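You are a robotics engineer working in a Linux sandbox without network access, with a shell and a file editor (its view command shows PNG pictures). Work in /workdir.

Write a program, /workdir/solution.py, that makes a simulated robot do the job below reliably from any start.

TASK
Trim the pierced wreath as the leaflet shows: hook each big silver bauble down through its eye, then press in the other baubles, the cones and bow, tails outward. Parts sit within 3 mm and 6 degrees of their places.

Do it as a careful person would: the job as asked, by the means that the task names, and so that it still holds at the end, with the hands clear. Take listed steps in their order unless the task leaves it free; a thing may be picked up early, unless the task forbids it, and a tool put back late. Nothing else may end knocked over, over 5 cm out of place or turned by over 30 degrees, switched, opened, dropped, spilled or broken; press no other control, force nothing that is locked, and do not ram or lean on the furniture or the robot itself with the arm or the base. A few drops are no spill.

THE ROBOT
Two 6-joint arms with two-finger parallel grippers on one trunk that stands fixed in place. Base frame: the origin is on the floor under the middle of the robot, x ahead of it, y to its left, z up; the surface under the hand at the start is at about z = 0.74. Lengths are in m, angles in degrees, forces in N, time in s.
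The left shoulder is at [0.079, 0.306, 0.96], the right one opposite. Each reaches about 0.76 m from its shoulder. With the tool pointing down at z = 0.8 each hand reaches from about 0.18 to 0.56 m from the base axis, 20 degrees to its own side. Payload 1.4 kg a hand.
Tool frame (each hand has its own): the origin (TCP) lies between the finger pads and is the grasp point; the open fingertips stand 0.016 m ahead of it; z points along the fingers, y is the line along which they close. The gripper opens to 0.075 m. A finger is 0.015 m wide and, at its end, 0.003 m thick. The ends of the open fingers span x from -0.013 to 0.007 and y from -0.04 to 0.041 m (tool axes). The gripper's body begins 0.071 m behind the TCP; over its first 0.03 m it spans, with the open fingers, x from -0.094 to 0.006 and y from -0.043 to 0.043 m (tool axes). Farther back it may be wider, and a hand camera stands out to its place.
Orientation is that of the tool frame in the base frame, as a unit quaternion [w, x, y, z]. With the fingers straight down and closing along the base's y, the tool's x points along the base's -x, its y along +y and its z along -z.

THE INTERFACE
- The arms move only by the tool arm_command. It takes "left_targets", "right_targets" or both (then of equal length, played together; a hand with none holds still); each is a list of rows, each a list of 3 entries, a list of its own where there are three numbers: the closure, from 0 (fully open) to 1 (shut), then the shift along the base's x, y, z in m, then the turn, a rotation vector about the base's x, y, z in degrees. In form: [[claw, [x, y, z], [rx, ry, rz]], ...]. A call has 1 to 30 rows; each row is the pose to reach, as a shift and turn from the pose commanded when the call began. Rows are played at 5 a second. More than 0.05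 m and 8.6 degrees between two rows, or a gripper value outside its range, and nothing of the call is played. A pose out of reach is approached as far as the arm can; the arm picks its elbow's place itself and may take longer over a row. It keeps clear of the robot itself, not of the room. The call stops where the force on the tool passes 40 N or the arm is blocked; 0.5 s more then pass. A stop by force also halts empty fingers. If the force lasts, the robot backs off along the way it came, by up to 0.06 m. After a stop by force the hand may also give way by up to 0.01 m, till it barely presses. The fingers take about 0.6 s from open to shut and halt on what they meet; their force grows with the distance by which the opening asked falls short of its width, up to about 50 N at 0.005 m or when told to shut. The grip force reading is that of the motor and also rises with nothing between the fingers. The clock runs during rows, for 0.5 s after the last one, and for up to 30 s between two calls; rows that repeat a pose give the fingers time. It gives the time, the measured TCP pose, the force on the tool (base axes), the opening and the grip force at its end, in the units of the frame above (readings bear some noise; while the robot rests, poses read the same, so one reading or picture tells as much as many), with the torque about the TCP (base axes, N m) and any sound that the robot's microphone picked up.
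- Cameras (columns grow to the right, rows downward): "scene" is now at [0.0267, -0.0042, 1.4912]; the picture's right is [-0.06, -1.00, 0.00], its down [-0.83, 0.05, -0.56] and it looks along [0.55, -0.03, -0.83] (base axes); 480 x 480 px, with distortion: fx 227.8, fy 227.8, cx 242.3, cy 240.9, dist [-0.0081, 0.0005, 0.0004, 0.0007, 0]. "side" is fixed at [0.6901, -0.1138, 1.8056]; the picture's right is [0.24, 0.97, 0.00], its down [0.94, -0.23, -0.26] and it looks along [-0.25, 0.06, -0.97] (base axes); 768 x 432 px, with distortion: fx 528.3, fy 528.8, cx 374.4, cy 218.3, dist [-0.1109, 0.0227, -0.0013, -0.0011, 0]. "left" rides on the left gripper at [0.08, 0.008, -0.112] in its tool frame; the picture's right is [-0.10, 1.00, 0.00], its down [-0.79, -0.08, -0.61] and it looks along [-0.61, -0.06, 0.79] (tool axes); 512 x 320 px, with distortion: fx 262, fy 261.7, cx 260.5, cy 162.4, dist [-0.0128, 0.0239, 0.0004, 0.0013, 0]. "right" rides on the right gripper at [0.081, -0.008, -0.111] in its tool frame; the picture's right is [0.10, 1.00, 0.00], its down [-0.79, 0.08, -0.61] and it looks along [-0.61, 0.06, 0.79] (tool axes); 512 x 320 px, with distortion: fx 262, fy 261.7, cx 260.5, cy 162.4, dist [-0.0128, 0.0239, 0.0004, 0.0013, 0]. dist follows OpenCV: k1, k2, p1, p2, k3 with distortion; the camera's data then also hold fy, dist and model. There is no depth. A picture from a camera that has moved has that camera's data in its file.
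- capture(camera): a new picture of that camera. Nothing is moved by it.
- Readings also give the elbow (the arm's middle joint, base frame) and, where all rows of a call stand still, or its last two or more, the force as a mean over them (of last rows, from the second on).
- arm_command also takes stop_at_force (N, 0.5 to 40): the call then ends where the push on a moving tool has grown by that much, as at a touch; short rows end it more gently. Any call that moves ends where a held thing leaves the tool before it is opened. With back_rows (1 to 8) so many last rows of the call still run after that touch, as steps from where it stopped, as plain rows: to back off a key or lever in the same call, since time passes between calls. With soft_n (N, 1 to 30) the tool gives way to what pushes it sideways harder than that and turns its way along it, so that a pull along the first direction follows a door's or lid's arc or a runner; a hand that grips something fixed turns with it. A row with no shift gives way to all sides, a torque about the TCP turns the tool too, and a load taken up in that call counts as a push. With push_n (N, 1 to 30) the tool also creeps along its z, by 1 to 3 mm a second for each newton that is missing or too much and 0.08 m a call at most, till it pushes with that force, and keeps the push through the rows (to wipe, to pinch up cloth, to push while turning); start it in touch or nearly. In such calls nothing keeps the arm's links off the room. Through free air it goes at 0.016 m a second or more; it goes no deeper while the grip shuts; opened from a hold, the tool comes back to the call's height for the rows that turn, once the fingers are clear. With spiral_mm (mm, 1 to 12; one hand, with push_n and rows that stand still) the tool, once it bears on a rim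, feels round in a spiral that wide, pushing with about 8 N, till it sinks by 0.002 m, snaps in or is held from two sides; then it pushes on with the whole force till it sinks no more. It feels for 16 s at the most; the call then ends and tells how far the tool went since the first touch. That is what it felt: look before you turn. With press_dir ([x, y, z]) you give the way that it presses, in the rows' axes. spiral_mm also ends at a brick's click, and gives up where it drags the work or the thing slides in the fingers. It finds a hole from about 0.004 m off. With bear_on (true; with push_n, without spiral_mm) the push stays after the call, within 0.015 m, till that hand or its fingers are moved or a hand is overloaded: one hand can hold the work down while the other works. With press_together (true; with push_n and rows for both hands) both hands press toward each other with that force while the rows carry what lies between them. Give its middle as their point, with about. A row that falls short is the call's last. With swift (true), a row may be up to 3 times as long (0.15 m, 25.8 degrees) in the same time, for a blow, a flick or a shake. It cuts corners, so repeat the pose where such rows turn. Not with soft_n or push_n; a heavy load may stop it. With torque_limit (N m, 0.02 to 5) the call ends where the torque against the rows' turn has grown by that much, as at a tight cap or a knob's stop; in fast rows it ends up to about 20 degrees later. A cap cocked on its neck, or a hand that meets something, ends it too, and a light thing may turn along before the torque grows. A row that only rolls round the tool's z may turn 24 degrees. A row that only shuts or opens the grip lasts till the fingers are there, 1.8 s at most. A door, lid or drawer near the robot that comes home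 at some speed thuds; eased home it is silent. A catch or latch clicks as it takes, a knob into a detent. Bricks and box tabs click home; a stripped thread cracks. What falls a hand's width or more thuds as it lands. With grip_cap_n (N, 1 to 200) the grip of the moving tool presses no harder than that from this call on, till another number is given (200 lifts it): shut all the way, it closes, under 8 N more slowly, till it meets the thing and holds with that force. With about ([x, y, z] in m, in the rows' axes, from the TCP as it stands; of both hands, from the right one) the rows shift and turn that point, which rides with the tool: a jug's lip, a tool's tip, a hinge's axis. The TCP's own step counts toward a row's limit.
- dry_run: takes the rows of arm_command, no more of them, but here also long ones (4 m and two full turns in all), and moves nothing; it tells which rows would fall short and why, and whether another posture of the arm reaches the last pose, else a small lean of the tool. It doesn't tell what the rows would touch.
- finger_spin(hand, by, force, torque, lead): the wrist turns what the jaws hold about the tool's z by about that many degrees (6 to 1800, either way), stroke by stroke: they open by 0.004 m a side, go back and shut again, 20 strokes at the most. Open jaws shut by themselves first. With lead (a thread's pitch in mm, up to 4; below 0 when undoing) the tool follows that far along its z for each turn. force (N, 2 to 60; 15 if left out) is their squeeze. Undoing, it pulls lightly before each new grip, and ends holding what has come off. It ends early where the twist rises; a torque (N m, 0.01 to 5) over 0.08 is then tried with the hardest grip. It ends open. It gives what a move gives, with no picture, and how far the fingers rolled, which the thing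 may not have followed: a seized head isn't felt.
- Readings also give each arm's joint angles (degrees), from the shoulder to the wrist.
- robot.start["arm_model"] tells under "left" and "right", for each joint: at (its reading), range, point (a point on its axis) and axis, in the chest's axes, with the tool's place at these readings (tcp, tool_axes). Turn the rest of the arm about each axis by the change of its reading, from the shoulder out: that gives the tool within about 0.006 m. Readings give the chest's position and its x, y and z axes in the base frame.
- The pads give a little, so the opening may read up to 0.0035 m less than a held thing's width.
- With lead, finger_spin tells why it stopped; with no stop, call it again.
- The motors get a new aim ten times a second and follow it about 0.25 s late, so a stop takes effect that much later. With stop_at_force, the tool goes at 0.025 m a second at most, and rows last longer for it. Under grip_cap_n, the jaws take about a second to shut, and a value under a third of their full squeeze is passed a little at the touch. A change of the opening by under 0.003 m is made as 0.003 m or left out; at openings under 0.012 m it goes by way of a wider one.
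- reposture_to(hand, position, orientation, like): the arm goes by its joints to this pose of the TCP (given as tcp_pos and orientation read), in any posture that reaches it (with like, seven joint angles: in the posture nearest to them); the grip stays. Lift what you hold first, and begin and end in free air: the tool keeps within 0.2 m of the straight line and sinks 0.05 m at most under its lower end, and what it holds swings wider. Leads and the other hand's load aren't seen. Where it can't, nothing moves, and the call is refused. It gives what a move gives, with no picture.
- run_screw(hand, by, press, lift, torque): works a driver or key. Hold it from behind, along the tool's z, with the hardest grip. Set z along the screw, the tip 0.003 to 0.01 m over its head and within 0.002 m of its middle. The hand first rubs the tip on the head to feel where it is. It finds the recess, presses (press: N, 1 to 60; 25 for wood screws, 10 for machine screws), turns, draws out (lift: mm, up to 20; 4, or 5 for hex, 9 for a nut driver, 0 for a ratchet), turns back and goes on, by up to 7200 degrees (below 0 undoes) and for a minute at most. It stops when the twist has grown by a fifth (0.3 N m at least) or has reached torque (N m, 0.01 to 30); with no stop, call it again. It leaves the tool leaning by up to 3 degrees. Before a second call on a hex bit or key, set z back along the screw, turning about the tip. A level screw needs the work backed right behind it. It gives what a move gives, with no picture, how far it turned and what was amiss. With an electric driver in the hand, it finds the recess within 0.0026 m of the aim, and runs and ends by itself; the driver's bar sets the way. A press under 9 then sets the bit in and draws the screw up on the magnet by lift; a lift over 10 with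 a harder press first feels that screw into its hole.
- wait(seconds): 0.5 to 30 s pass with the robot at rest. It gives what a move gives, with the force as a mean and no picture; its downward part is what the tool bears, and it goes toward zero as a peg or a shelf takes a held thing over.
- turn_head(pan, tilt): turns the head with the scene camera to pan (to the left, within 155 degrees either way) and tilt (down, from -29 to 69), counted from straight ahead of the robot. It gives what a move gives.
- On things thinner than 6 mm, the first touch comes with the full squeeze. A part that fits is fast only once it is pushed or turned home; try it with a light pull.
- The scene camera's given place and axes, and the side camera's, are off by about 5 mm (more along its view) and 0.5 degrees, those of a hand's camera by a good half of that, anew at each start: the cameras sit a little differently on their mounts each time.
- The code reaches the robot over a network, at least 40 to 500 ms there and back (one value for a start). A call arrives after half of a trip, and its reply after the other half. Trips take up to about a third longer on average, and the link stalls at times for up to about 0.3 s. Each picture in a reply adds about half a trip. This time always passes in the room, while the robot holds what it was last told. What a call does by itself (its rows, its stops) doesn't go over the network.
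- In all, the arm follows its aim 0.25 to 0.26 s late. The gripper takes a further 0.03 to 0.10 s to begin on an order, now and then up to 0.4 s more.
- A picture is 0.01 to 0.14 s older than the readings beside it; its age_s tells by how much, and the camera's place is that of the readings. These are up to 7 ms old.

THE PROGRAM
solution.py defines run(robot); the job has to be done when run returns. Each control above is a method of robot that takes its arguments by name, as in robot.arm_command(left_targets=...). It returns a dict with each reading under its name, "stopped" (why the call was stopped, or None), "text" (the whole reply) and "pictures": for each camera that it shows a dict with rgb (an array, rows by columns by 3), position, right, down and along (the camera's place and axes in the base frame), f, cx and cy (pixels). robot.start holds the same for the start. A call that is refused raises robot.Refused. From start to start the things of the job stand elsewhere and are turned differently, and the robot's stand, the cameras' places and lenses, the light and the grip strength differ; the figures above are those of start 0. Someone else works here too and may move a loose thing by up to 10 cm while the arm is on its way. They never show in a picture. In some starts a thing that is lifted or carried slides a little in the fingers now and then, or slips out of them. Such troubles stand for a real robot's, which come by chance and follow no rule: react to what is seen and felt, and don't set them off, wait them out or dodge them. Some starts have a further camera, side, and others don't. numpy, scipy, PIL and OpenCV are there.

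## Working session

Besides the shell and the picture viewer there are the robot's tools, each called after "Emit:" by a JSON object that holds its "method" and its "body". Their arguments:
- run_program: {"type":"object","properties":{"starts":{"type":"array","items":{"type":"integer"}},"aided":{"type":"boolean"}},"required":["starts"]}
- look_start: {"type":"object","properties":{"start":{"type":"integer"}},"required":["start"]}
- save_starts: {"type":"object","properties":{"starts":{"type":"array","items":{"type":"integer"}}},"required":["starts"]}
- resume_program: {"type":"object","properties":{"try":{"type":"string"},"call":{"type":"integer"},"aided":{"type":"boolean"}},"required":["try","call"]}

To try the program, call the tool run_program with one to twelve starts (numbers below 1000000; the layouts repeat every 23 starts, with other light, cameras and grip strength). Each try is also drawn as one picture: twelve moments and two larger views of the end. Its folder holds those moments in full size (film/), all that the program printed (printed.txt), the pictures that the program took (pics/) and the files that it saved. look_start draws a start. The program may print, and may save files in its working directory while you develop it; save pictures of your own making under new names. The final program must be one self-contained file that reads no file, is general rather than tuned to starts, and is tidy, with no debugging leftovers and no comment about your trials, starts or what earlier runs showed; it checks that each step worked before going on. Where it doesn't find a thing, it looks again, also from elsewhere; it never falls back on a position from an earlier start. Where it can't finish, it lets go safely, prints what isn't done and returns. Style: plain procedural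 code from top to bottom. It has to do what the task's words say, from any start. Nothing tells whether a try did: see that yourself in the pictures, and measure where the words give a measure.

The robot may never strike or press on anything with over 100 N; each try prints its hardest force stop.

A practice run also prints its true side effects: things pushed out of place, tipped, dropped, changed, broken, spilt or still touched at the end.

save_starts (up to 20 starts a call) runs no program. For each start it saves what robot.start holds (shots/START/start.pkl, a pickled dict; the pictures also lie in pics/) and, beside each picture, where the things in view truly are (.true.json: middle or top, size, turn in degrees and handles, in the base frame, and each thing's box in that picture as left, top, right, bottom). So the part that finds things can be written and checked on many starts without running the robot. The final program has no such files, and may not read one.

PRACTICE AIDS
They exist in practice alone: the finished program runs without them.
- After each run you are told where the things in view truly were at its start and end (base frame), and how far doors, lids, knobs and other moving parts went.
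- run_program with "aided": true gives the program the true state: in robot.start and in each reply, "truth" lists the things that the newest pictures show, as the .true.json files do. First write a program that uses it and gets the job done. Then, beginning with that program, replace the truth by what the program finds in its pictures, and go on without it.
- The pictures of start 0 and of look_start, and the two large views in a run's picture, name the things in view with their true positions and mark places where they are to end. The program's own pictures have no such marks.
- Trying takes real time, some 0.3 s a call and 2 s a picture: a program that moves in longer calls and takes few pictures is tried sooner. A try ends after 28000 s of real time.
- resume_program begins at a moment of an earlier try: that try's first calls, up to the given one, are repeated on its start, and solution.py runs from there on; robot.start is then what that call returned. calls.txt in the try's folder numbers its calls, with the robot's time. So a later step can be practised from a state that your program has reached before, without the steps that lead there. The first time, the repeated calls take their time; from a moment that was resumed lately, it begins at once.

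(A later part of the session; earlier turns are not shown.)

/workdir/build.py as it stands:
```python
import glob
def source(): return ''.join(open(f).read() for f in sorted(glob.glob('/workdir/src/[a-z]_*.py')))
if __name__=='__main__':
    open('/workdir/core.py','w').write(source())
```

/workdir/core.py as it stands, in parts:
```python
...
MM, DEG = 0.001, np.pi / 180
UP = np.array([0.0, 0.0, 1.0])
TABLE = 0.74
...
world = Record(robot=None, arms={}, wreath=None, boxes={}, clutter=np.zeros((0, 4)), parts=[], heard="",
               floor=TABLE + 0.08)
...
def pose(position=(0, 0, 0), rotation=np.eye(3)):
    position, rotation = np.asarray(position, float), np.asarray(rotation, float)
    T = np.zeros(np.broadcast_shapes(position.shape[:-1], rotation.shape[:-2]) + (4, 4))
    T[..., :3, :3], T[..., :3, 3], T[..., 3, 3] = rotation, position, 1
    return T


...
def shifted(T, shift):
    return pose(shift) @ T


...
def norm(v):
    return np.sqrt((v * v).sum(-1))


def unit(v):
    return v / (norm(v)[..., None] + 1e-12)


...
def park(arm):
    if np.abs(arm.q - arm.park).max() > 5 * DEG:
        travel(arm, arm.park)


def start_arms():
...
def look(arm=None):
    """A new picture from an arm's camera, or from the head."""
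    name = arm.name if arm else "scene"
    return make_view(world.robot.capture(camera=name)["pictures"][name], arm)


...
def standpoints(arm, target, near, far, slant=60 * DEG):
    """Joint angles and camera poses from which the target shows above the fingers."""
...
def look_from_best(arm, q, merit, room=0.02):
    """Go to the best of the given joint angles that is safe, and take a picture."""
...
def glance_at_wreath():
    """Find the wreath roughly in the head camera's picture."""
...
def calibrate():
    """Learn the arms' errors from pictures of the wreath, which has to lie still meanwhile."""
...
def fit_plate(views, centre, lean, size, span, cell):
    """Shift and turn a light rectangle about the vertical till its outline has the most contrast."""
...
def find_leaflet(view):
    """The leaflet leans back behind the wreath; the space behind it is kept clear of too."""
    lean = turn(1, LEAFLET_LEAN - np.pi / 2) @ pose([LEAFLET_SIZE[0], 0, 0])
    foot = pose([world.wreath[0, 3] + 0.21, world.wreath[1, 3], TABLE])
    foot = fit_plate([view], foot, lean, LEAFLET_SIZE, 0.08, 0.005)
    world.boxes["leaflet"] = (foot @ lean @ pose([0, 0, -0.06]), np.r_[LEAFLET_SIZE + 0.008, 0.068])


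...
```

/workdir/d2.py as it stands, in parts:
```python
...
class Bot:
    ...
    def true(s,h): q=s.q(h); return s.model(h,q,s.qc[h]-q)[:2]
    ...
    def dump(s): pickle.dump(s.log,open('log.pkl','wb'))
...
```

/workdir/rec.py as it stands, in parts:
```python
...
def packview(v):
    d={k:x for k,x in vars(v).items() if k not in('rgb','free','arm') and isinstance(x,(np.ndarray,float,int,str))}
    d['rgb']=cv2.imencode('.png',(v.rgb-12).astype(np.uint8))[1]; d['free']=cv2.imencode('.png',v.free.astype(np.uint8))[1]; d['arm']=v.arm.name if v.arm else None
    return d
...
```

```bash
cd /workdir && cat src/b_wreath.py src/c_room.py
```

```text
# ---------------------------------------------------------------- pictures

def project(view, points, T=None):
    """Pixels of points as seen by the view's camera, or by that camera at the pose T."""
    local = carry(inverse(view.pose if T is None else T), points)
    depth = np.maximum(local[..., 2], 0.005)
    x, y = np.clip(local[..., 0] / depth, -2, 2), np.clip(local[..., 1] / depth, -2, 2)
    k1, k2, p1, p2 = view.dist[:4]
    r2 = x * x + y * y
    radial = 1 + r2 * (k1 + r2 * k2)
    bent = np.stack([x * radial + 2 * p1 * x * y + p2 * (r2 + 2 * x * x),
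                     y * radial + 2 * p2 * x * y + p1 * (r2 + 2 * y * y)], -1)
    return bent * view.focal + view.centre


def rays(view, pixels):
    K = np.array([[view.focal[0], 0, view.centre[0]], [0, view.focal[1], view.centre[1]], [0, 0, 1]])
    flat = cv2.undistortPoints(np.array(pixels, float).reshape(-1, 1, 2), K, view.dist)[:, 0]
    return unit(np.c_[flat, np.ones(len(flat))] @ view.pose[:3, :3].T)


def sample(image, pixels):
    grid = pixels.astype(np.float32).reshape(len(pixels), -1, 2)
    values = cv2.remap(image, grid, None, cv2.INTER_LINEAR, borderMode=cv2.BORDER_REPLICATE)
    return values.reshape(pixels.shape[:-1] + image.shape[2:])


def gripper_pieces(gap):
    """The gripper as convex sets of corners in the tool frame."""
    finger = FINGER_POINTS[:, :3] + [0, gap / 2, 0]
    halves = [finger[finger[:, 2] > -0.032], finger[finger[:, 2] < -0.03]]
    slide = np.array(list(itertools.product((-0.098, 0.012), (-0.045, 0.045), (-0.085, -0.055))))
    return halves + [half * [1, -1, 1] for half in halves] + [slide]


def blot(view, pieces, grow):
    mask = np.zeros(view.rgb.shape[:2], np.uint8)
    for corners in pieces:
        cv2.fillConvexPoly(mask, cv2.convexHull(np.round(project(view, corners)).astype(np.int32)), 1)
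    return cv2.dilate(mask, np.ones((2 * grow + 1, 2 * grow + 1), np.uint8))


def make_view(picture, arm=None):
    view = Record(rgb=picture["rgb"].astype(np.float32) + 12, dist=np.array(picture.get("dist", np.zeros(5)), float),
                  focal=np.array([picture["f"], picture.get("fy", picture["f"])]),
                  centre=np.array([picture["cx"], picture["cy"]]), arm=arm)
    view.free = np.pad(np.ones(np.array(view.rgb.shape[:2]) - 6, np.float32), 3)
    if arm is None:
        axes = np.stack([picture["right"], picture["down"], picture["along"]], 1)
        view.pose = pose(picture["position"], Rotation.from_matrix(axes).as_matrix())
    else:
        view.q, view.lean, view.tool = arm.q, backlash(arm), tool_of(arm)
        view.pose = view.tool @ mount(arm)
        view.free *= 1 - blot(view, [carry(view.tool, piece) for piece in gripper_pieces(arm.gap)], 5)
        arm.view = view
    return view


def look(arm=None):
    """A new picture from an arm's camera, or from the head."""
    name = arm.name if arm else "scene"
    return make_view(world.robot.capture(camera=name)["pictures"][name], arm)


def in_sight(eye, points, spheres):
    """Whether no sphere stands between the eye and each point."""
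    if not len(spheres):
        return np.ones(points.shape[:-1], bool)
    sight, offsets = points - eye, spheres[:, :3] - eye
    along = unit(sight) @ offsets.T
    aside = (offsets ** 2).sum(1) - along ** 2
    return ~((aside < spheres[:, 3] ** 2) & (along > 0) & (along < norm(sight)[..., None])).any(-1)


def seen(view, points, T=None):
    return sample(view.free, project(view, points, T)[:, None])[:, 0] > 0.99


def table_map(view, T, low, high, cell):
    """The picture laid flat on the xy-plane of the frame T, and where it shows that plane."""
    x, y = np.meshgrid(np.arange(low[0], high[0], cell), np.arange(low[1], high[1], cell), indexing="ij")
    pixels = project(view, carry(T, np.stack([x, y, 0 * x], -1)))
    return sample(view.rgb, pixels), sample(view.free, pixels) > 0.99


def standpoints(arm, target, near, far, slant=60 * DEG):
    """Joint angles and camera poses from which the target shows above the fingers."""
    count = 4000
    lean = np.arccos(random.uniform(np.cos(slant), 1, count))
    sight = turn(2, random.uniform(-np.pi, np.pi, count)) @ turn(1, np.pi - lean)
    squint = turn(0, -random.uniform(13, 23, count) * DEG) @ turn(1, random.uniform(-22, 22, count) * DEG)
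    cameras = sight @ turn(2, random.uniform(-np.pi, np.pi, count)) @ squint
    cameras[:, :3, 3] = target - sight[:, :3, 2] * random.uniform(near, far, count)[:, None]
    q = joints_for(arm, cameras @ inverse(mount(arm)))
    reached = joint_room(q) > 4 * DEG
    return q[reached], cameras[reached]


def look_from_best(arm, q, merit, room=0.02):
    """Go to the best of the given joint angles that is safe, and take a picture."""
    merit = merit - 0.15 * norm((q - arm.q) * [1.5, 1.5, 1, 0.6, 0.6, 0.4])
    for batch in np.array_split(np.argsort(-merit), len(q) // 12 + 1):
        for i in batch[room_at(arm, q[batch]) > room] if len(batch) else ():
            try:
                travel(arm, q[i])
                return look(arm)
            except Trouble as trouble:
                print(trouble)
    raise Trouble(f"the {arm.name} arm has no place to look from")


# ---------------------------------------------------------------- the wreath

# The leaflet's plan: each place's kind and its angle on the circle of holes, the bow at the bottom.
PLACES = [("silver", -28.48), ("silver", -151.51), ("silver", 82.46), ("hook", -9.3), ("hook", -170.84),
          ("hook", 101.79), ("red", 54.95), ("red", -56), ("red", -124), ("gold", 12.43), ("gold", 167.5),
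          ("gold", 123.54), ("cone", 33.58), ("cone", 145.46), ("bow", -90)]
HOLE_CIRCLE, OUTER_RIM, INNER_RIM, RIM_ROUNDING, CHAMFER = 0.112, 0.1369, 0.0869, 0.0026, 0.0017
BORES = {"silver": 0.0178, "red": 0.0056, "gold": 0.0056, "cone": 0.0022, "bow": 0.0022, "hook": 0.0015}


def greenness(rgb):
    return np.log(rgb) @ np.array([-0.75, 1, -0.25], np.float32)


def wreath_outline(eye):
    """Points on the edges of the wreath's top, their tangents, weights and bores, for an eye in its frame."""
    edges = []
    for radius, side, count in ((OUTER_RIM, 1, 180), (INNER_RIM, -1, 120)):
        out = polar(1, np.arange(count) * 2 * np.pi / count)
        core = out * (radius - side * RIM_ROUNDING) - UP * RIM_ROUNDING
        slope = np.arctan2(-side * ((eye - core) * out).sum(1), (eye - core)[:, 2])
        angle = np.where(slope > 0, np.pi / 2 - slope, 0.9)[:, None]
        edges.append((core + RIM_ROUNDING * (out * side * np.sin(angle) + UP * np.cos(angle)),
                      side * np.cross(UP, out), np.where(slope > 0.15, 1, 0.3), np.full(count, radius)))
    for kind, angle in PLACES:
        count, chamfer = {"silver": 32, "red": 16, "gold": 16}.get(kind, 8), CHAMFER * (kind != "silver")
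        out = polar(1, np.arange(count) * 2 * np.pi / count)
        throat = polar(HOLE_CIRCLE, angle * DEG, -chamfer) + out * BORES[kind]
        covered = ((eye - throat) * out).sum(1) > (eye - throat)[:, 2]
        edges.append((throat + covered[:, None] * chamfer * (out + UP), np.cross(out, UP),
                      np.full(count, 1 if count > 8 else 0.7), np.full(count, BORES[kind])))
    return [np.concatenate(column) for column in zip(*edges)]


def edge_profiles(view, pixels, normals, reach):
    """Colours just inside and outside of each pixel, as it slides by half pixels along its normal."""
    slide = np.arange(-reach - 2, reach + 2.01, 0.5)
    line = pixels[:, None] + normals[:, None] * slide[:, None]
    across = normals[:, None, ::-1] * [-0.7, 0.7]
    profile = (sample(view.rgb, line - across) + sample(view.rgb, line) + sample(view.rgb, line + across)) / 3
    smooth = (profile[:, :-3] + profile[:, 1:-2] + profile[:, 2:-1] + profile[:, 3:]) / 4
    return slide[4:-4], smooth[:, :-5], smooth[:, 5:], profile[:, 4:-4]


def strongest(slide, strength, merit):
    """Where along each profile the best peak of strength lies, how strong it is and its merit."""
    peak = np.zeros(strength.shape, bool)
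    peak[:, 1:-1] = (strength[:, 1:-1] >= strength[:, 2:]) & (strength[:, 1:-1] >= strength[:, :-2])
    i, j = np.arange(len(peak)), np.clip((merit * peak).argmax(1), 1, len(slide) - 2)
    before, at, after = strength[i, j - 1], strength[i, j], strength[i, j + 1]
    between = np.clip((before - after) / np.minimum(before - 2 * at + after, -1e-6), -1, 1)
    return slide[j] + 0.25 * between, at, (merit * peak)[i, j]


SMALL_STEPS = np.vstack([np.zeros(6), np.eye(6) * 1e-5])


def fit_wreath(view, camera, reaches, spread):
    """Refine the camera's pose in the wreath's frame; gives it, its information and the share of edges met."""
    prior, stiffness = camera, np.diag(np.repeat(spread, 3) ** -2.0)
    covers = placed(inverse(world.wreath), part_spheres()) + [0, 0, 0, 0.003]
    for held in world.parts:
        if held.holder:
            T = camera @ inverse(view.pose) @ tool_of(held.holder) @ held.in_hand
            covers = np.vstack([covers, placed(T, held.shape.spheres) + [0, 0, 0, 0.004]])
    for reach in reaches:
        points, tangents, weights, bores = wreath_outline(camera[:3, 3])
        use = seen(view, points, camera) & in_sight(camera[:3, 3], points, covers) & ((bores > 0.003) | (reach < 4))
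        if use.sum() < 40:
            return camera, None, 0.0
        points, tangents, weights, bores = points[use], tangents[use], weights[use], bores[use]
        pixels = project(view, points, camera)
        normals = unit(project(view, points + tangents * 1e-4, camera) - pixels)[:, ::-1] * [-1, 1]
        slide, inside, outside, _ = edge_profiles(view, pixels, normals, reach)
        step = (inside - outside) / inside.mean((1, 2), keepdims=True)
        strength = np.where(bores[:, None] > 0.05, norm(step) / 1.7, step.mean(2))
        merit = np.minimum(strength, 0.3 + 0.1 * strength) * (greenness(inside) > 0.06)
        offset, strength, merit = strongest(slide, strength, merit * np.exp(-0.5 * (slide / reach) ** 2))
        found, trust = pixels + normals * offset[:, None], weights * np.minimum(strength / 0.2, 1) * (merit > 0.05)
        for _ in range(3):
            misses = ((project(view, points, nudged(camera, SMALL_STEPS)) - found) * normals).sum(-1)
            miss, J = misses[0], (misses[1:] - misses[0]).T / 1e-5
            weighted = J.T * trust / (1 + (4 * miss / reach) ** 2) / 0.5
            information = weighted @ J
            camera = nudged(camera, -np.linalg.solve(information + stiffness,
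                                                     weighted @ miss + stiffness @ difference(camera, prior)))
    met = (merit > 0.05) & (np.abs(miss) < 0.8)
    shares = [np.average(met[group], weights=weights[group]) if group.sum() > 7 else 0.0
              for group in (bores > 0.05, bores < 0.05)]
    return camera, information, min(shares)


def centre_on_green(view, camera, span):
    """Shift the camera in the wreath's frame till the green ring lies where it should."""
    cell, size = 0.003, 0.15
    colours, shown = table_map(view, view.pose @ inverse(camera), [-size - span] * 2, [size + span] * 2, cell)
    green, light = (greenness(colours) > 0.08) & shown, np.log(colours).mean(2)
    if green.sum() < 50:
        return camera
    green &= light > np.median(light[green]) - 0.35
    radius = np.hypot(*np.meshgrid(*[np.arange(-size, size, cell)] * 2))
    ring = np.where((radius > INNER_RIM) & (radius < OUTER_RIM), 1, -0.5 * ((radius > 0.07) & (radius < size)))
    match = cv2.matchTemplate(np.where(green, 1, -0.5 * shown).astype(np.float32), ring.astype(np.float32),
                              cv2.TM_CCORR)
    return shifted(camera, np.r_[span - cell * np.array(np.unravel_index(match.argmax(), match.shape)), 0])


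def spins_of_holes(view, camera, span):
    """The camera turned about the wreath's axis so that dark spots lie on its holes, likeliest first."""
    angles = np.arange(0, 360, 0.5)
    pixels = project(view, polar(np.arange(0.095, 0.128, MM), angles[:, None] * DEG), camera)
    colours = sample(view.rgb, pixels)
    light = np.log(colours).mean(2)
    shown = ((sample(view.free, pixels) > 0.99) & (greenness(colours) > 0.03)).mean(1) > 0.6
    dark = np.clip(np.percentile(light, 75, axis=1) - light[:, 12:21].mean(1), 0, 0.5) * shown
    pattern = np.zeros(len(angles))
    for kind, angle in PLACES:
        away = (angles - angle + 180) % 360 - 180
        bump = np.exp(-0.5 * (away / 1.6) ** 2) - 0.4 * np.exp(-0.5 * (away / 4) ** 2)
        pattern += {"silver": 0, "hook": 0.1, "cone": 0.4, "bow": 0.4}.get(kind, 1) * bump
    shifts = np.arange(-2 * span, 2 * span + 1)
    match = np.array([dark @ np.roll(pattern, shift) for shift in shifts])
    peaks = [i for i in np.argsort(-match) if match[i] == match[max(i - 6, 0):i + 7].max()]
    return [turn(2, -shifts[i] * 0.5 * DEG) @ camera for i in peaks[:4]]


def search_wreath(view, span):
    """The camera's pose in the wreath's frame where the wreath may lie up to span off and turned any way."""
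    spread = (0.02, 3 * DEG)
    camera = centre_on_green(view, inverse(world.wreath) @ view.pose, span)
    camera = fit_wreath(view, camera, (14, 9, 6), spread)[0]
    return max((fit_wreath(view, spun, (6, 4, 3, 2, 2), spread) for spun in spins_of_holes(view, camera, 180)),
               key=lambda fit: fit[2])


def levelled(T, height):
    return pose([*T[:2, 3], height]) @ turn(2, heading(T[:3, 0]))


def glance_at_wreath():
    """Find the wreath roughly in the head camera's picture."""
    if world.wreath is None:
        world.wreath = pose([0.45, 0, WREATH_TOP])
    for pan, tilt in ((0, 60), (15, 52), (-15, 66)):
        take_readings(world.robot.turn_head(pan=pan, tilt=tilt))
        view = look()
        camera = centre_on_green(view, inverse(world.wreath) @ view.pose, 0.3)
        T = levelled(view.pose @ inverse(camera), WREATH_TOP)
        colours, _ = table_map(view, T, (-0.15, -0.15), (0.15, 0.15), 0.005)
        if (greenness(colours) > 0.08).mean() > 0.22:
            world.wreath = T
            return view
    raise Trouble("the wreath is not to be seen")


# ---------------------------------------------------------------- calibration

WREATH_SPREAD = np.array([0.05, 0.05, 0.0003, 0.0005, 0.0005, 0.2])
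READING_NOISE = np.repeat([0.35 * MM, 0.06 * DEG], 3)


def predicted_cameras(arm, q, lean, unknowns, wreath):
    """Camera poses in the wreath's frame for sets of unknowns: the arm's errors and a nudge of the wreath."""
    errors = unknowns[..., None, :-6]
    return inverse(nudged(wreath, unknowns[..., None, -6:])) @ true_tool(arm, q, lean, errors) @ mount(arm, errors)


def solve_errors(views, wreath):
    """Fit both arms' errors and the wreath's pose to views of the wreath; gives each arm's covariance."""
    arms, size = list(world.arms.values()), len(ERROR_MEAN)
    mean, spread = np.r_[ERROR_MEAN, ERROR_MEAN, np.zeros(6)], np.r_[ERROR_SPREAD, ERROR_SPREAD, WREATH_SPREAD]
    x = np.r_[arms[0].errors, arms[1].errors, difference(world.wreath, wreath)]
    columns = {arm.name: np.r_[k * size:(k + 1) * size, 2 * size:2 * size + 6] for k, arm in enumerate(arms)}
    for rounds in range(6):
        normal, gradient = np.diag(spread ** -2), (x - mean) / spread ** 2
        for arm in arms:
            own, c = [view for view in views if view.arm is arm], columns[arm.name]
            if not own:
                continue
            q, lean, cameras, weights = (np.array([getattr(view, key) for view in own])
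                                         for key in ("q", "lean", "camera", "weight"))
            trials = x[c] + np.vstack([np.zeros(len(c)), np.eye(len(c)) * 1e-6])
            misses = difference(predicted_cameras(arm, q, lean, trials, wreath), cameras)
            J = np.moveaxis(misses[1:] - misses[0], 0, -1) / 1e-6
            if rounds > 1:
                weights = weights / (1 + np.einsum("ni,nij,nj->n", misses[0], weights, misses[0]) / 15)[:, None, None]
            normal[np.ix_(c, c)] += np.einsum("nia,nib->ab", J, weights @ J)
            gradient[c] += np.einsum("nia,nij,nj->a", J, weights, misses[0])
        x = x - np.linalg.solve(normal, gradient)
    for arm in arms:
        arm.errors = x[columns[arm.name][:size]]
    world.wreath = nudged(wreath, x[-6:])
    return {name: np.linalg.inv(normal)[np.ix_(c, c)] for name, c in columns.items()}


def sensitivity(arm, q):
    """The camera poses expected at the joint angles q, and how they change with the unknowns."""
    unknowns = np.r_[arm.errors, np.zeros(6)]
    trials = unknowns + np.vstack([np.zeros(len(unknowns)), np.eye(len(unknowns)) * 1e-6])
    cameras = predicted_cameras(arm, q, 0.0, trials, world.wreath)
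    return cameras[0], np.moveaxis(difference(cameras[1:], cameras[0]), 0, -1) / 1e-6


def sight_wreath(arm, covariance, rough):
    """Look at the wreath from where it tells most about the arm's errors; None if it is not made out."""
    targets = carry(world.wreath, polar(0.03 if rough else 0.08, random.uniform(0, 2 * np.pi, 4000)))
    near, far, slant = (0.3, 0.4, 40) if rough else (0.2, 0.32, 55)
    q, cameras = (column[:200] for column in standpoints(arm, targets, near, far, slant * DEG))
    J = sensitivity(arm, q)[1] / (2 * READING_NOISE[:, None])
    gain = np.linalg.slogdet(np.eye(6) + J @ covariance @ np.swapaxes(J, 1, 2))[1]
    ring = carry(world.wreath, polar(HOLE_CIRCLE, np.arange(0, 360, 10) * DEG))
    shown = np.array([seen(arm.view, ring, camera).mean() for camera in cameras])
    view = look_from_best(arm, q, gain * np.minimum(shown / (0.8 if rough else 0.55), 1) ** 3, 0.04 if rough else 0.02)
    view.camera, information, share = search_wreath(view, 0.06)
    if share < 0.5:
        return None
    view.weight = np.linalg.inv(2 * np.linalg.inv(information + np.eye(6)) + np.diag(READING_NOISE ** 2))
    return view


def surprise(view, covariance):
    expected, J = sensitivity(view.arm, view.q[None])
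    miss = difference(view.camera, expected[0])
    return miss @ np.linalg.solve(J[0] @ covariance @ J[0].T + np.linalg.inv(view.weight), miss)


def calibrate():
    """Learn the arms' errors from pictures of the wreath, which has to lie still meanwhile."""
    left, right = world.arms.values()
    left.errors, right.errors = ERROR_MEAN.copy(), ERROR_MEAN.copy()
    glance_at_wreath()
    views, guess = [], world.wreath
    covariances = solve_errors(views, guess)
    for arm, total in ((left, 11), (right, 23), (left, 24)):
        park(other_arm(arm))
        misses = 0
        while len(views) < total:
            view = sight_wreath(arm, covariances[arm.name], sum(v.arm is arm for v in views) < 3)
            if view and not views:
                guess = world.wreath = levelled(view.pose @ inverse(view.camera), WREATH_TOP)
            if view and surprise(view, covariances[arm.name]) < 80:
                views, misses = views + [view], 0
                covariances = solve_errors(views, guess)
            elif (misses := misses + 1) == 3:
                raise Trouble("the wreath is not where it was")
    park(left)
    return views


# ---------------------------------------------------------------- the table

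LEAFLET_LEAN = 29 * DEG
LEAFLET_SIZE = np.array([0.155, 0.212])


def fit_plate(views, centre, lean, size, span, cell):
    """Shift and turn a light rectangle about the vertical till its outline has the most contrast."""
    along = np.linspace(-0.95, 0.95, 16)[:, None]
    sides = [(np.array(normal), np.array(normal[::-1])) for normal in ((1, 0), (-1, 0), (0, 1), (0, -1))]
    edge = np.vstack([(normal + along * tangent) * size for normal, tangent in sides])
    out = np.repeat([normal for normal, _ in sides], len(along), 0) * 1.2 * cell
    outline = carry(lean, np.c_[np.vstack([edge - out, edge + out]), np.zeros(2 * len(edge))])
    steps = np.arange(-span, span + cell / 2, cell)
    shifts = np.array(list(itertools.product(steps, steps, [0])))
    best = (-np.inf, centre)
    for angle in steps[::2] / 0.35:
        T = centre @ turn(2, angle)
        merit = np.zeros(len(shifts))
        for view in views:
            pixels = project(view, carry(T, outline) + shifts[:, None])
            inside, outside = np.split(np.log(sample(view.rgb, pixels).sum(-1)), 2, 1)
            shown = np.minimum(*np.split(sample(view.free, pixels), 2, 1))
            merit += (np.clip(inside - outside, -0.1, 0.3) * shown).sum(1)
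        best = max(best, (merit.max(), shifted(T, shifts[merit.argmax()])), key=lambda pair: pair[0])
    return best[1]


def find_leaflet(view):
    """The leaflet leans back behind the wreath; the space behind it is kept clear of too."""
    lean = turn(1, LEAFLET_LEAN - np.pi / 2) @ pose([LEAFLET_SIZE[0], 0, 0])
    foot = pose([world.wreath[0, 3] + 0.21, world.wreath[1, 3], TABLE])
    foot = fit_plate([view], foot, lean, LEAFLET_SIZE, 0.08, 0.005)
    world.boxes["leaflet"] = (foot @ lean @ pose([0, 0, -0.06]), np.r_[LEAFLET_SIZE + 0.008, 0.068])


def survey(arm):
    """Pictures that show each spot on the arm's side of the table at least twice."""
    side, middle = np.sign(arm.shoulder[1]), world.wreath[:3, 3]
    spots = np.array([[middle[0] + x, middle[1] + side * y, TABLE] for x in np.arange(-0.23, 0.33, 0.03)
                      for y in np.arange(-0.03, 0.54, 0.03)])
    spots = spots[(distance_to_wreath(spots) > 0) & (distance_to_box(spots, world.boxes["leaflet"]) > 0)]
    wanted, views = np.full(len(spots), 2.0), []
    while len(views) < 10 and (wanted > 0).mean() > 0.04:
        targets = spots[random.choice(len(spots), 4000, p=(wanted + 0.01) / (wanted + 0.01).sum())]
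        q, cameras = (column[:200] for column in standpoints(arm, targets, 0.27, 0.42, 50 * DEG))
        merit = np.array([np.minimum(shown_well(arm.view, spots, camera), wanted).sum() for camera in cameras])
        views.append(look_from_best(arm, q, 6 * merit / merit.max()))
        wanted = np.maximum(wanted - shown_well(views[-1], spots, views[-1].pose), 0)
    return views


def shown_well(view, spots, camera):
    sight = camera[:3, 3] - spots
    passing = spots + sight * ((TRUNK[0][2, 3] - TABLE) / sight[:, 2:])
    return (seen(view, spots, camera) & (norm(sight) < 0.48) & (unit(sight)[:, 2] > 0.6)
            & (distance_to_box(passing, TRUNK) > 0.01)) * 1.0
```

```bash
cd /workdir && cat lib.py && cat d2.py && ls runs v shots | head -150
```

```text
import json,glob,pickle,numpy as np,cv2
def load_start(s): return pickle.load(open(f'/workdir/shots/{s}/start.pkl','rb'))
def truth(s):
    th={}
    for f in glob.glob(f'/workdir/shots/{s}/pics/*.true.json'):
        for t in json.load(open(f))['things']:
            th[(t['name'],tuple(t['centre']))]=t
    return [th[k] for k in sorted(th)]
def load_pic(png):
    c=json.load(open(png[:-4]+'.json'))
    c={k:(np.array(v) if isinstance(v,list) else v) for k,v in c.items()}
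    c['rgb']=cv2.imread(png)[:,:,::-1].copy()
    return c
def project(c,P):
    P=np.asarray(P,float); d=P-c['position']
    z=d@c['along']; x=d@c['right']/z; y=d@c['down']/z
    k1,k2,p1,p2,k3=c.get('dist',np.zeros(5)); r2=x*x+y*y
    g=1+k1*r2+k2*r2*r2+k3*r2**3
    xd=x*g+2*p1*x*y+p2*(r2+2*x*x); yd=y*g+p1*(r2+2*y*y)+2*p2*x*y
    return np.stack([c['f']*xd+c['cx'],c.get('fy',c['f'])*yd+c['cy']],-1)
def ray(c,uv):
    uv=np.asarray(uv,float)
    K=np.array([[c['f'],0,c['cx']],[0,c.get('fy',c['f']),c['cy']],[0,0,1]])
    n=cv2.undistortPoints(uv.reshape(-1,1,2),K,np.array(c['dist'],float)).reshape(uv.shape)
    d=n[...,:1]*c['right']+n[...,1:]*c['down']+c['along']
    return d/np.linalg.norm(d,axis=-1,keepdims=True)
def hit(c,uv,z):
    d=ray(c,uv); return c['position']+d*((z-c['position'][2])/d[...,2:])
def ortho(c,x0,x1,y0,y1,z,res):
    xs=np.arange(x1,x0,-res); ys=np.arange(y1,y0,-res)
    X,Y=np.meshgrid(xs,ys,indexing='ij')
    uv=project(c,np.stack([X,Y,np.full_like(X,z)],-1)).astype(np.float32)
    return cv2.remap(c['rgb'],uv[...,0],uv[...,1],cv2.INTER_CUBIC)
def save(n,rgb): cv2.imwrite(n,np.ascontiguousarray(rgb[:,:,::-1]))
def sheet(ims,cols):
    h=max(i.shape[0] for i in ims); w=max(i.shape[1] for i in ims)
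    rows=(len(ims)+cols-1)//cols
    S=np.zeros((rows*h,cols*w,3),np.uint8)
    for k,i in enumerate(ims): S[k//cols*h:k//cols*h+i.shape[0],k%cols*w:k%cols*w+i.shape[1]]=i
    return S
from kin import *
from dev import LIM,CAM,ok
import pickle
np.set_printoptions(precision=2,suppress=True,linewidth=200)
def frames(h,q):
    A=[];O=[];C=[]
    R=rz(q[0]); p=np.array([.06,.3*SIDE[h],.96]); A.append(R[:,2]);O.append(p); p=p+R@[.02,0,0]
    A.append(R[:,1]);O.append(p); R=R@ry(q[1]); C.append(p+R@[0,0,.13]); p=p+R@[0,0,.264]
    A.append(R[:,1]);O.append(p); R=R@ry(q[2]-np.pi/2); C.append(p+R@[.125,0,.05]); p=p+R@[.245,0,.06]
    A.append(R[:,1]);O.append(p); R=R@ry(q[3]-np.pi/2); C.append(p+R@[.0,0,-.055]); p=p+R@[0,0,-.074]
    A.append(R[:,0]);O.append(p); R=R@rx(q[4]); C.append(p); A.append(R[:,2]);O.append(p); R=R@rz(q[5])@DOWN; C.append(p+R@[.02,0,.07])
    return np.array(A),np.array(O),np.array(C)
M=np.array([1.47,.98,.47,.4,.75])
def grav(h,q):
    A,O,C=frames(h,q)
    return np.array([0]+[sum(M[k]*np.cross(C[k]-O[j],[0,0,-9.81])@A[j] for k in range(j-1,5)) for j in range(1,6)])
def jac(h,q):
    A,O,C=frames(h,q); p,R=fk(h,q); return np.vstack([np.cross(A,p-O).T,A.T])
def readq(r,h):
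    q=joints(r,h); p,R=pose(r,h); p0,R0=fk(h,q); w=np.r_[[1/1e-4]*3,[1/(.05*D)]*3]
    A=np.vstack([jac(h,q)*w[:,None],np.eye(6)/(.04*D)])
    return q+np.linalg.lstsq(A,np.r_[np.r_[p-p0,rv(R@R0.T)]*w,np.zeros(6)],rcond=None)[0]
DB=np.array([.3,1.2,.85,.8,.7,.75])*D
class Bot:
    def __init__(s,robot,cal=None,qc=None):
        s.r=robot; s.last=robot.start; s.log=[]
        s.qc={h:readq(robot.start,h) for h in SIDE} if qc is None else qc
        s.claw={h:0 for h in SIDE}; s.dir={h:np.zeros(6) for h in SIDE}
        s.X=pickle.load(open(f'/workdir/cal{cal}.pkl','rb')) if cal is not None else np.zeros(63)
    def q(s,h): return readq(s.last,h)
    def model(s,h,q,lag):
        o=s.X[5:].reshape(2,-1)[0 if h=='left' else 1]
        dq=o[:6]*D+o[12:18]*D*grav(h,q)/[1,6,5,1,.5,.15]+o[18:24]*D*np.clip(lag/(D*np.array([.4,1.3,.9,.9,.7,.85])),-1,1)
        p,R=fk(h,q+dq); b=np.array([.06,.3*SIDE[h],.92]); Rb=vr(np.r_[o[27:29],0]*D); p=b+Rb@(p-b)+o[24:27]*1e-3; R=Rb@R
        return p,R,p+R@(CAM[h][0]+o[6:9]*1e-3),R@vr(o[9:12]*D)@CAM[h][1]
    def true(s,h): q=s.q(h); return s.model(h,q,s.qc[h]-q)[:2]
    def solve(s,h,p,R,lag=np.zeros(6)):
        q0=ik(h,np.array(p,float),R)
        if q0 is None: return None
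        q=q0.copy()
        for i in range(3):
            q1=ik(h,*s.model(h,q,lag)[:2])
            if q1 is None: return None
            q=q+q0-q1
        return q
    def play(s,h,Q,claw=None,**kw):
        p0,R0=fk(h,s.qc[h]); rows=[]
        if claw is not None: s.claw[h]=claw
        for q in Q:
            p,R=fk(h,q); rows.append([s.claw[h],list(p-p0),list(rv(R@R0.T)/D)])
        r=s.r.arm_command(**{h+'_targets':rows},**kw); r.pop('pictures',None); s.last=r; s.qc[h]=Q[-1].copy()
        s.log.append(('move',{h:s.qc[h].copy() for h in SIDE},r,h,np.array(Q)))
        if r['stopped']: print('STOP',r['stopped'])
        for k in r:
            if 'out of reach' in k or 'sound' in k: print(k,r[k])
        return r
    def db(s,h,q):
        g=np.abs(grav(h,q)); return np.array([.3,.55+.1*g[1],.85,.65+.2*g[3],.7,.75])*D
    def goq(s,h,q,hold=2,step=1.,**kw):
        q0=s.q(h); d=np.where(np.abs(q-q0)>.02*D,np.sign(q-q0),s.dir[h]); s.dir[h]=d
        qc=q+d*s.db(h,q)+np.array([0,0,-.2,0,0,0])*D; c=s.qc[h]
        p,R=fk(h,qc); p0,R0=fk(h,c)
        n=int(max(np.linalg.norm(p-p0)/0.03,np.abs(qc-c).sum()/D/12,np.linalg.norm(rv(R@R0.T))/D/6)/step)+1
        Q=[c+(qc-c)*k/n for k in list(range(1,n+1))+[n]*hold]
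        for i in range(0,len(Q),30): r=s.play(h,Q[i:i+30],**kw)
        return r
    def go(s,h,p,R,**kw):
        q=s.solve(h,p,R)
        if not ok(q): raise Exception(f'unreachable {h} {p} {q if q is None else q/D}')
        return s.goq(h,q,**kw)
    def err(s,h,p,R):
        p1,R1=s.true(h); return np.r_[(p1-p)*1e3,rv(R1@R.T)/D]
    def fine(s,h,p,R,n=5,tol=.4,show=False):
        for it in range(n+1):
            q0=s.q(h); q=s.solve(h,p,R,s.qc[h]-q0); e=q-q0; E=s.err(h,p,R)
            if show: print(it,'mm',E[:3],'dq',e/D,'lag',(s.qc[h]-q0)/D)
            if it==n or (np.linalg.norm(E[:3])<tol and np.abs(E[3:]).max()<.6): return E
            qc=s.qc[h].copy(); db=s.db(h,q)
            for j in range(6):
                if abs(e[j])<[.02,.02,.03,.04,.05,.15][j]*D: continue
                if np.sign(e[j])==s.dir[h][j]: qc[j]+=e[j]
                else: s.dir[h][j]=np.sign(e[j]); qc[j]=q[j]+.85*db[j]*s.dir[h][j]+(-.2*D if j==2 else 0)
            s.play(h,[qc]*3)
    def cap(s,h,tag=''):
        r=s.r.capture(camera=h); c=r['pictures'][h]
        s.log.append(('pic',h,tag,c,s.last,r.get('truth'),{h:s.qc[h].copy() for h in SIDE}))
        s.truth=r.get('truth')
        return c
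    def dump(s): pickle.dump(s.log,open('log.pkl','wb'))
import itertools, vis0
def fine2(b,h,p,R,n=6,tol=.6):
    for it in range(n+1):
        q0=b.q(h); E=b.err(h,p,R)
        if it==n or np.linalg.norm(E[:3]*[1,1,.5])<tol: return E
        J=jac(h,q0); w=np.r_[[1/.3]*3,[1/.5]*3]; A=J*np.r_[[1e3*D]*3,[1]*3][:,None]*w[:,None]
        best=None
        for S in itertools.product((0,1),repeat=6):
            S=np.array(S,bool)
            if not S.any(): continue
            e=np.zeros(6); e[S]=np.linalg.solve(A[:,S].T@A[:,S]+np.eye(S.sum())*2,-A[:,S].T@(E*w))
            rev=S&(np.sign(e)!=b.dir[h])
            c=np.sum((A@e+E*w)**2)+2*e@e+np.sum((A**2).sum(0)*(S*.06**2+rev*.12**2))
            if best is None or c<best[0]: best=(c,e*D,S,rev)
        _,e,S,rev=best
        qc=b.qc[h].copy(); db=b.db(h,q0); c0=qc.copy()
        for j in range(6):
            if rev[j]: b.dir[h][j]=np.sign(e[j]); qc[j]=q0[j]+e[j]+.8*db[j]*b.dir[h][j]+(-.2*D if j==2 else 0)
            elif S[j]: qc[j]+=e[j]
        b.play(h,[c0+(qc-c0)*k for k in(.5,.8,1,1)])
def camera(b,h,tag=''):
    c=b.cap(h,tag); q=b.q(h); _,_,pc,Rc=b.model(h,q,b.qc[h]-q); return vis0.Cam(c,Rc,pc)
def findwreath(b,h,Rw,pw):
    cam=camera(b,h,'wreath'); R,p,H,m=vis0.locate(cam,Rw,pw)
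    Rn=cam.R@R.T; pn=cam.p-Rn@p
    print('wreath',pn*1e3,rv(Rn)/D,len(m[0]),np.median(np.abs(m[5])))
    return Rn,pn
def line(b,h,p,R,n,hold=1,**kw):
    q0=b.q(h); p0,R0=b.true(h); Q=[]; prev=q0
    for k in range(1,n+1):
        q=b.solve(h,p0+(p-p0)*k/n,vr(rv(R@R0.T)*k/n)@R0)
        d=np.where(np.abs(q-prev)>.02*D,np.sign(q-prev),b.dir[h]); b.dir[h]=d; prev=q
        Q.append(q+d*b.db(h,q)*.85+np.array([0,0,-.2,0,0,0])*D)
    return b.play(h,Q+[Q[-1]]*hold,**kw)
def grip(b,h,c,**kw):
    r=b.play(h,[b.qc[h]]*3,claw=c,**kw); print('gap',r[h+'_finger_gap'],'F',r[h+'_grasp_force']); return r
def tr(b,name,P):
    T=[t for t in b.truth if name in t['name']]
    if not T: return None
    t=min(T,key=lambda t:np.linalg.norm(np.array(t['centre'])-P)); return {k:t[k] for k in('centre','yaw','tilt')}
def show(b,h,t=''):
    r=b.last; print(t,'p',b.true(h)[0]*1e3,'F',r[h+'_wrist_force'],'lag',(b.qc[h]-b.q(h))/D,'gap',r[h+'_finger_gap'])
runs:
002_start1
004_start0
005_start0
005_start5
006_start22
007_start17
007_start4
007_start8
008_start17
009_start17
010_start17
011_start17
012_start17
013_start3
014_start11
014_start13
014_start14
014_start20
014_start3
014_start6

shots:
0
1
10
11
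12
13
14
15
16
17
18
19
2
20
21
22
3
4
5
6
7
8
9

v:
a.png
b.png
```

```bash
cd /workdir && python3 -c "
import json,glob
f=sorted(glob.glob('shots/3/**/*side*.true.json',recursive=True)+glob.glob('shots/3/**/*scene*.true.json',recursive=True))
print(f)
print(open(f[0]).read()[:9000])
"
```

```text
['shots/3/pics/000_scene.true.json', 'shots/3/pics/000_side.true.json']
{"time_s": 0.0, "things": [{"name": "pierced wreath", "centre": [0.53, 0.004, 0.756], "size": [0.333, 0.332, 0.033], "yaw": -2.0, "tilt": 0, "foot_top_z": [0.74, 0.773], "box": [175, 201, 268, 271]}, {"name": "big eyed bauble", "centre": [0.396, 0.31, 0.786], "size": [0.057, 0.057, 0.076], "yaw": -149.0, "tilt": 114, "foot_top_z": [0.745, 0.828], "box": [120, 259, 140, 279]}, {"name": "big eyed bauble", "centre": [0.471, 0.31, 0.786], "size": [0.057, 0.057, 0.076], "yaw": -149.0, "tilt": 114, "foot_top_z": [0.745, 0.828], "box": [124, 248, 142, 258]}, {"name": "big eyed bauble", "centre": [0.546, 0.31, 0.786], "size": [0.057, 0.057, 0.076], "yaw": -149.0, "tilt": 114, "foot_top_z": [0.745, 0.828]}, {"name": "beaded wreath hook", "centre": [0.338, 0.222, 0.744], "size": [0.014, 0.017, 0.044], "yaw": 32.0, "tilt": 90, "foot_top_z": [0.733, 0.755], "box": [152, 283, 166, 291]}, {"name": "capless red bauble", "centre": [0.38, -0.266, 0.782], "size": [0.042, 0.042, 0.053], "yaw": -90.0, "tilt": 0, "foot_top_z": [0.756, 0.809], "box": [301, 245, 315, 258]}, {"name": "capless gold bauble", "centre": [0.38, -0.338, 0.782], "size": [0.042, 0.042, 0.053], "yaw": -90.0, "tilt": 0, "foot_top_z": [0.756, 0.809], "box": [322, 243, 336, 256]}, {"name": "beaded wreath hook", "centre": [0.322, 0.115, 0.744], "size": [0.014, 0.017, 0.044], "yaw": -25.0, "tilt": 90, "foot_top_z": [0.733, 0.755], "box": [190, 285, 200, 293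]}, {"name": "capless red bauble", "centre": [0.503, -0.469, 0.758], "size": [0.042, 0.042, 0.053], "yaw": 110.0, "tilt": 58, "foot_top_z": [0.726, 0.79], "box": [344, 221, 355, 225]}, {"name": "capless gold bauble", "centre": [0.624, -0.488, 0.758], "size": [0.042, 0.042, 0.053], "yaw": 84.0, "tilt": 57, "foot_top_z": [0.723, 0.793]}, {"name": "beaded wreath hook", "centre": [0.652, 0.234, 0.744], "size": [0.014, 0.017, 0.044], "yaw": 62.0, "tilt": 90, "foot_top_z": [0.733, 0.755]}, {"name": "capless red bauble", "centre": [0.445, -0.166, 0.758], "size": [0.042, 0.042, 0.053], "yaw": 35.0, "tilt": 57, "foot_top_z": [0.722, 0.794], "box": [266, 236, 279, 249]}, {"name": "capless gold bauble", "centre": [0.733, -0.242, 0.763], "size": [0.042, 0.042, 0.053], "yaw": 66.0, "tilt": 115, "foot_top_z": [0.729, 0.797], "box": [270, 176, 283, 186]}, {"name": "stemmed pine cone", "centre": [0.346, -0.205, 0.753], "size": [0.027, 0.026, 0.06], "yaw": -76.0, "tilt": 90, "foot_top_z": [0.74, 0.766], "box": [285, 261, 295, 276]}, {"name": "stemmed pine cone", "centre": [0.723, -0.284, 0.753], "size": [0.027, 0.026, 0.06], "yaw": 93.0, "tilt": 90, "foot_top_z": [0.74, 0.766], "box": [284, 178, 290, 189]}, {"name": "velvet bow", "centre": [0.374, -0.447, 0.754], "size": [0.078, 0.073, 0.045], "yaw": -24.0, "tilt": 26, "foot_top_z": [0.718, 0.79], "box": [349, 236, 366, 263]}]}
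```

```bash
cd /workdir && python3 - <<'EOF'
import re
s=open('src/c_room.py').read()
s=s.replace('''LEAFLET_SIZE = np.array([0.155, 0.212])
''','''LEAFLET_SIZE = np.array([0.155, 0.212])
BOARD_TOP = 0.770
BOARDS = {"left": ([-0.035, 0.29], np.array([0.1205, 0.0705])), "right": ([-0.012, -0.295], np.array([0.1505, 0.0705]))}
''')
s=s.replace('''def survey(arm):''','''def find_board(name, overview, views):
    """The perforated board on one side of the wreath."""
    beside, size = BOARDS[name]
    top = pose([*world.wreath[:2, 3] + beside, BOARD_TOP])
    top = fit_plate([overview], top, np.eye(4), size, 0.08, 0.005)
    top = fit_plate(views, top, np.eye(4), size, 0.014, 0.002)
    world.boxes[name] = (shifted(top, -0.03 * UP), np.r_[size + 0.001, 0.03])


def survey(arm):''')
open('src/c_room.py','w').write(s)
EOF
python3 build.py
cat > solution.py <<'EOF'
import sys,time,pickle; sys.path.insert(0,'/workdir')
import core as C, rec
from core import *
np.set_printoptions(precision=2,suppress=True,linewidth=200)
def run(robot):
    R=world.robot=rec.Rec(robot); t0=time.time()
    TR={}
    def note():
        for t in R.truth:
            old=[k for k in TR if k[0]==t['name'] and norm(np.array(k[1])-t['centre'])<.012]
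            for k in old: del TR[k]
            TR[t['name'],tuple(t['centre'])]=t
    start_arms()
    for a in world.arms.values(): park(a)
    find_leaflet(glance_at_wreath())
    for k in range(3):
        try: V=calibrate(); break
        except Trouble as t:
            print(t)
            for a in world.arms.values(): park(a)
    lk=C.look
    def l2(arm=None):
        v=lk(arm); note(); return v
    C.look=l2
    S=[C.look()]
    for a in world.arms.values():
        s=survey(a); S+=s; park(a); find_board(a.name,S[0],s)
    world.floor=TABLE+.03
    T=[t for t in TR.values() if 'pierced' not in t['name']]
    world.clutter=np.array([[*t['centre'],max(t['size'])/2] for t in T]+[[*(world.wreath[:3,3]+[.32,-.45,.02]),.07]])
    CU=[]; idx=[]
    for a in world.arms.values():
        for i,t in enumerate(T):
            p=np.array(t['centre'])
            if (p[1]>world.wreath[1,3])!=(a.name=='left'): continue
            dirs=[]
            for k in range(2 if 'capless' in t['name'] else 4):
                q,cams=standpoints(a,p,.15,.3,55*DEG)
                if not len(q): continue
                d=unit(cams[:,:3,3]-p); m=-norm(cams[:,:3,3]-p)/.04
                for e in dirs: m=m+2*np.minimum(np.arccos(np.clip(d@e,-1,1)),.8)
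                try: v=look_from_best(a,q,m,.012)
                except Trouble as e: print(e); continue
                dirs.append(unit(v.pose[:3,3]-p)); CU.append(v); idx.append(i)
        park(a)
    pickle.dump(dict(cal=[rec.packview(v) for v in V],survey=[rec.packview(v) for v in S],close=[rec.packview(v) for v in CU],idx=idx,truth=T,wreath=world.wreath,boxes=world.boxes,errors={n:a.errors for n,a in world.arms.items()}),open('views.pkl','wb'))
    print('W',len(T),len(CU),time.time()-t0,time.process_time())
EOF
```

```text
(no output)
```

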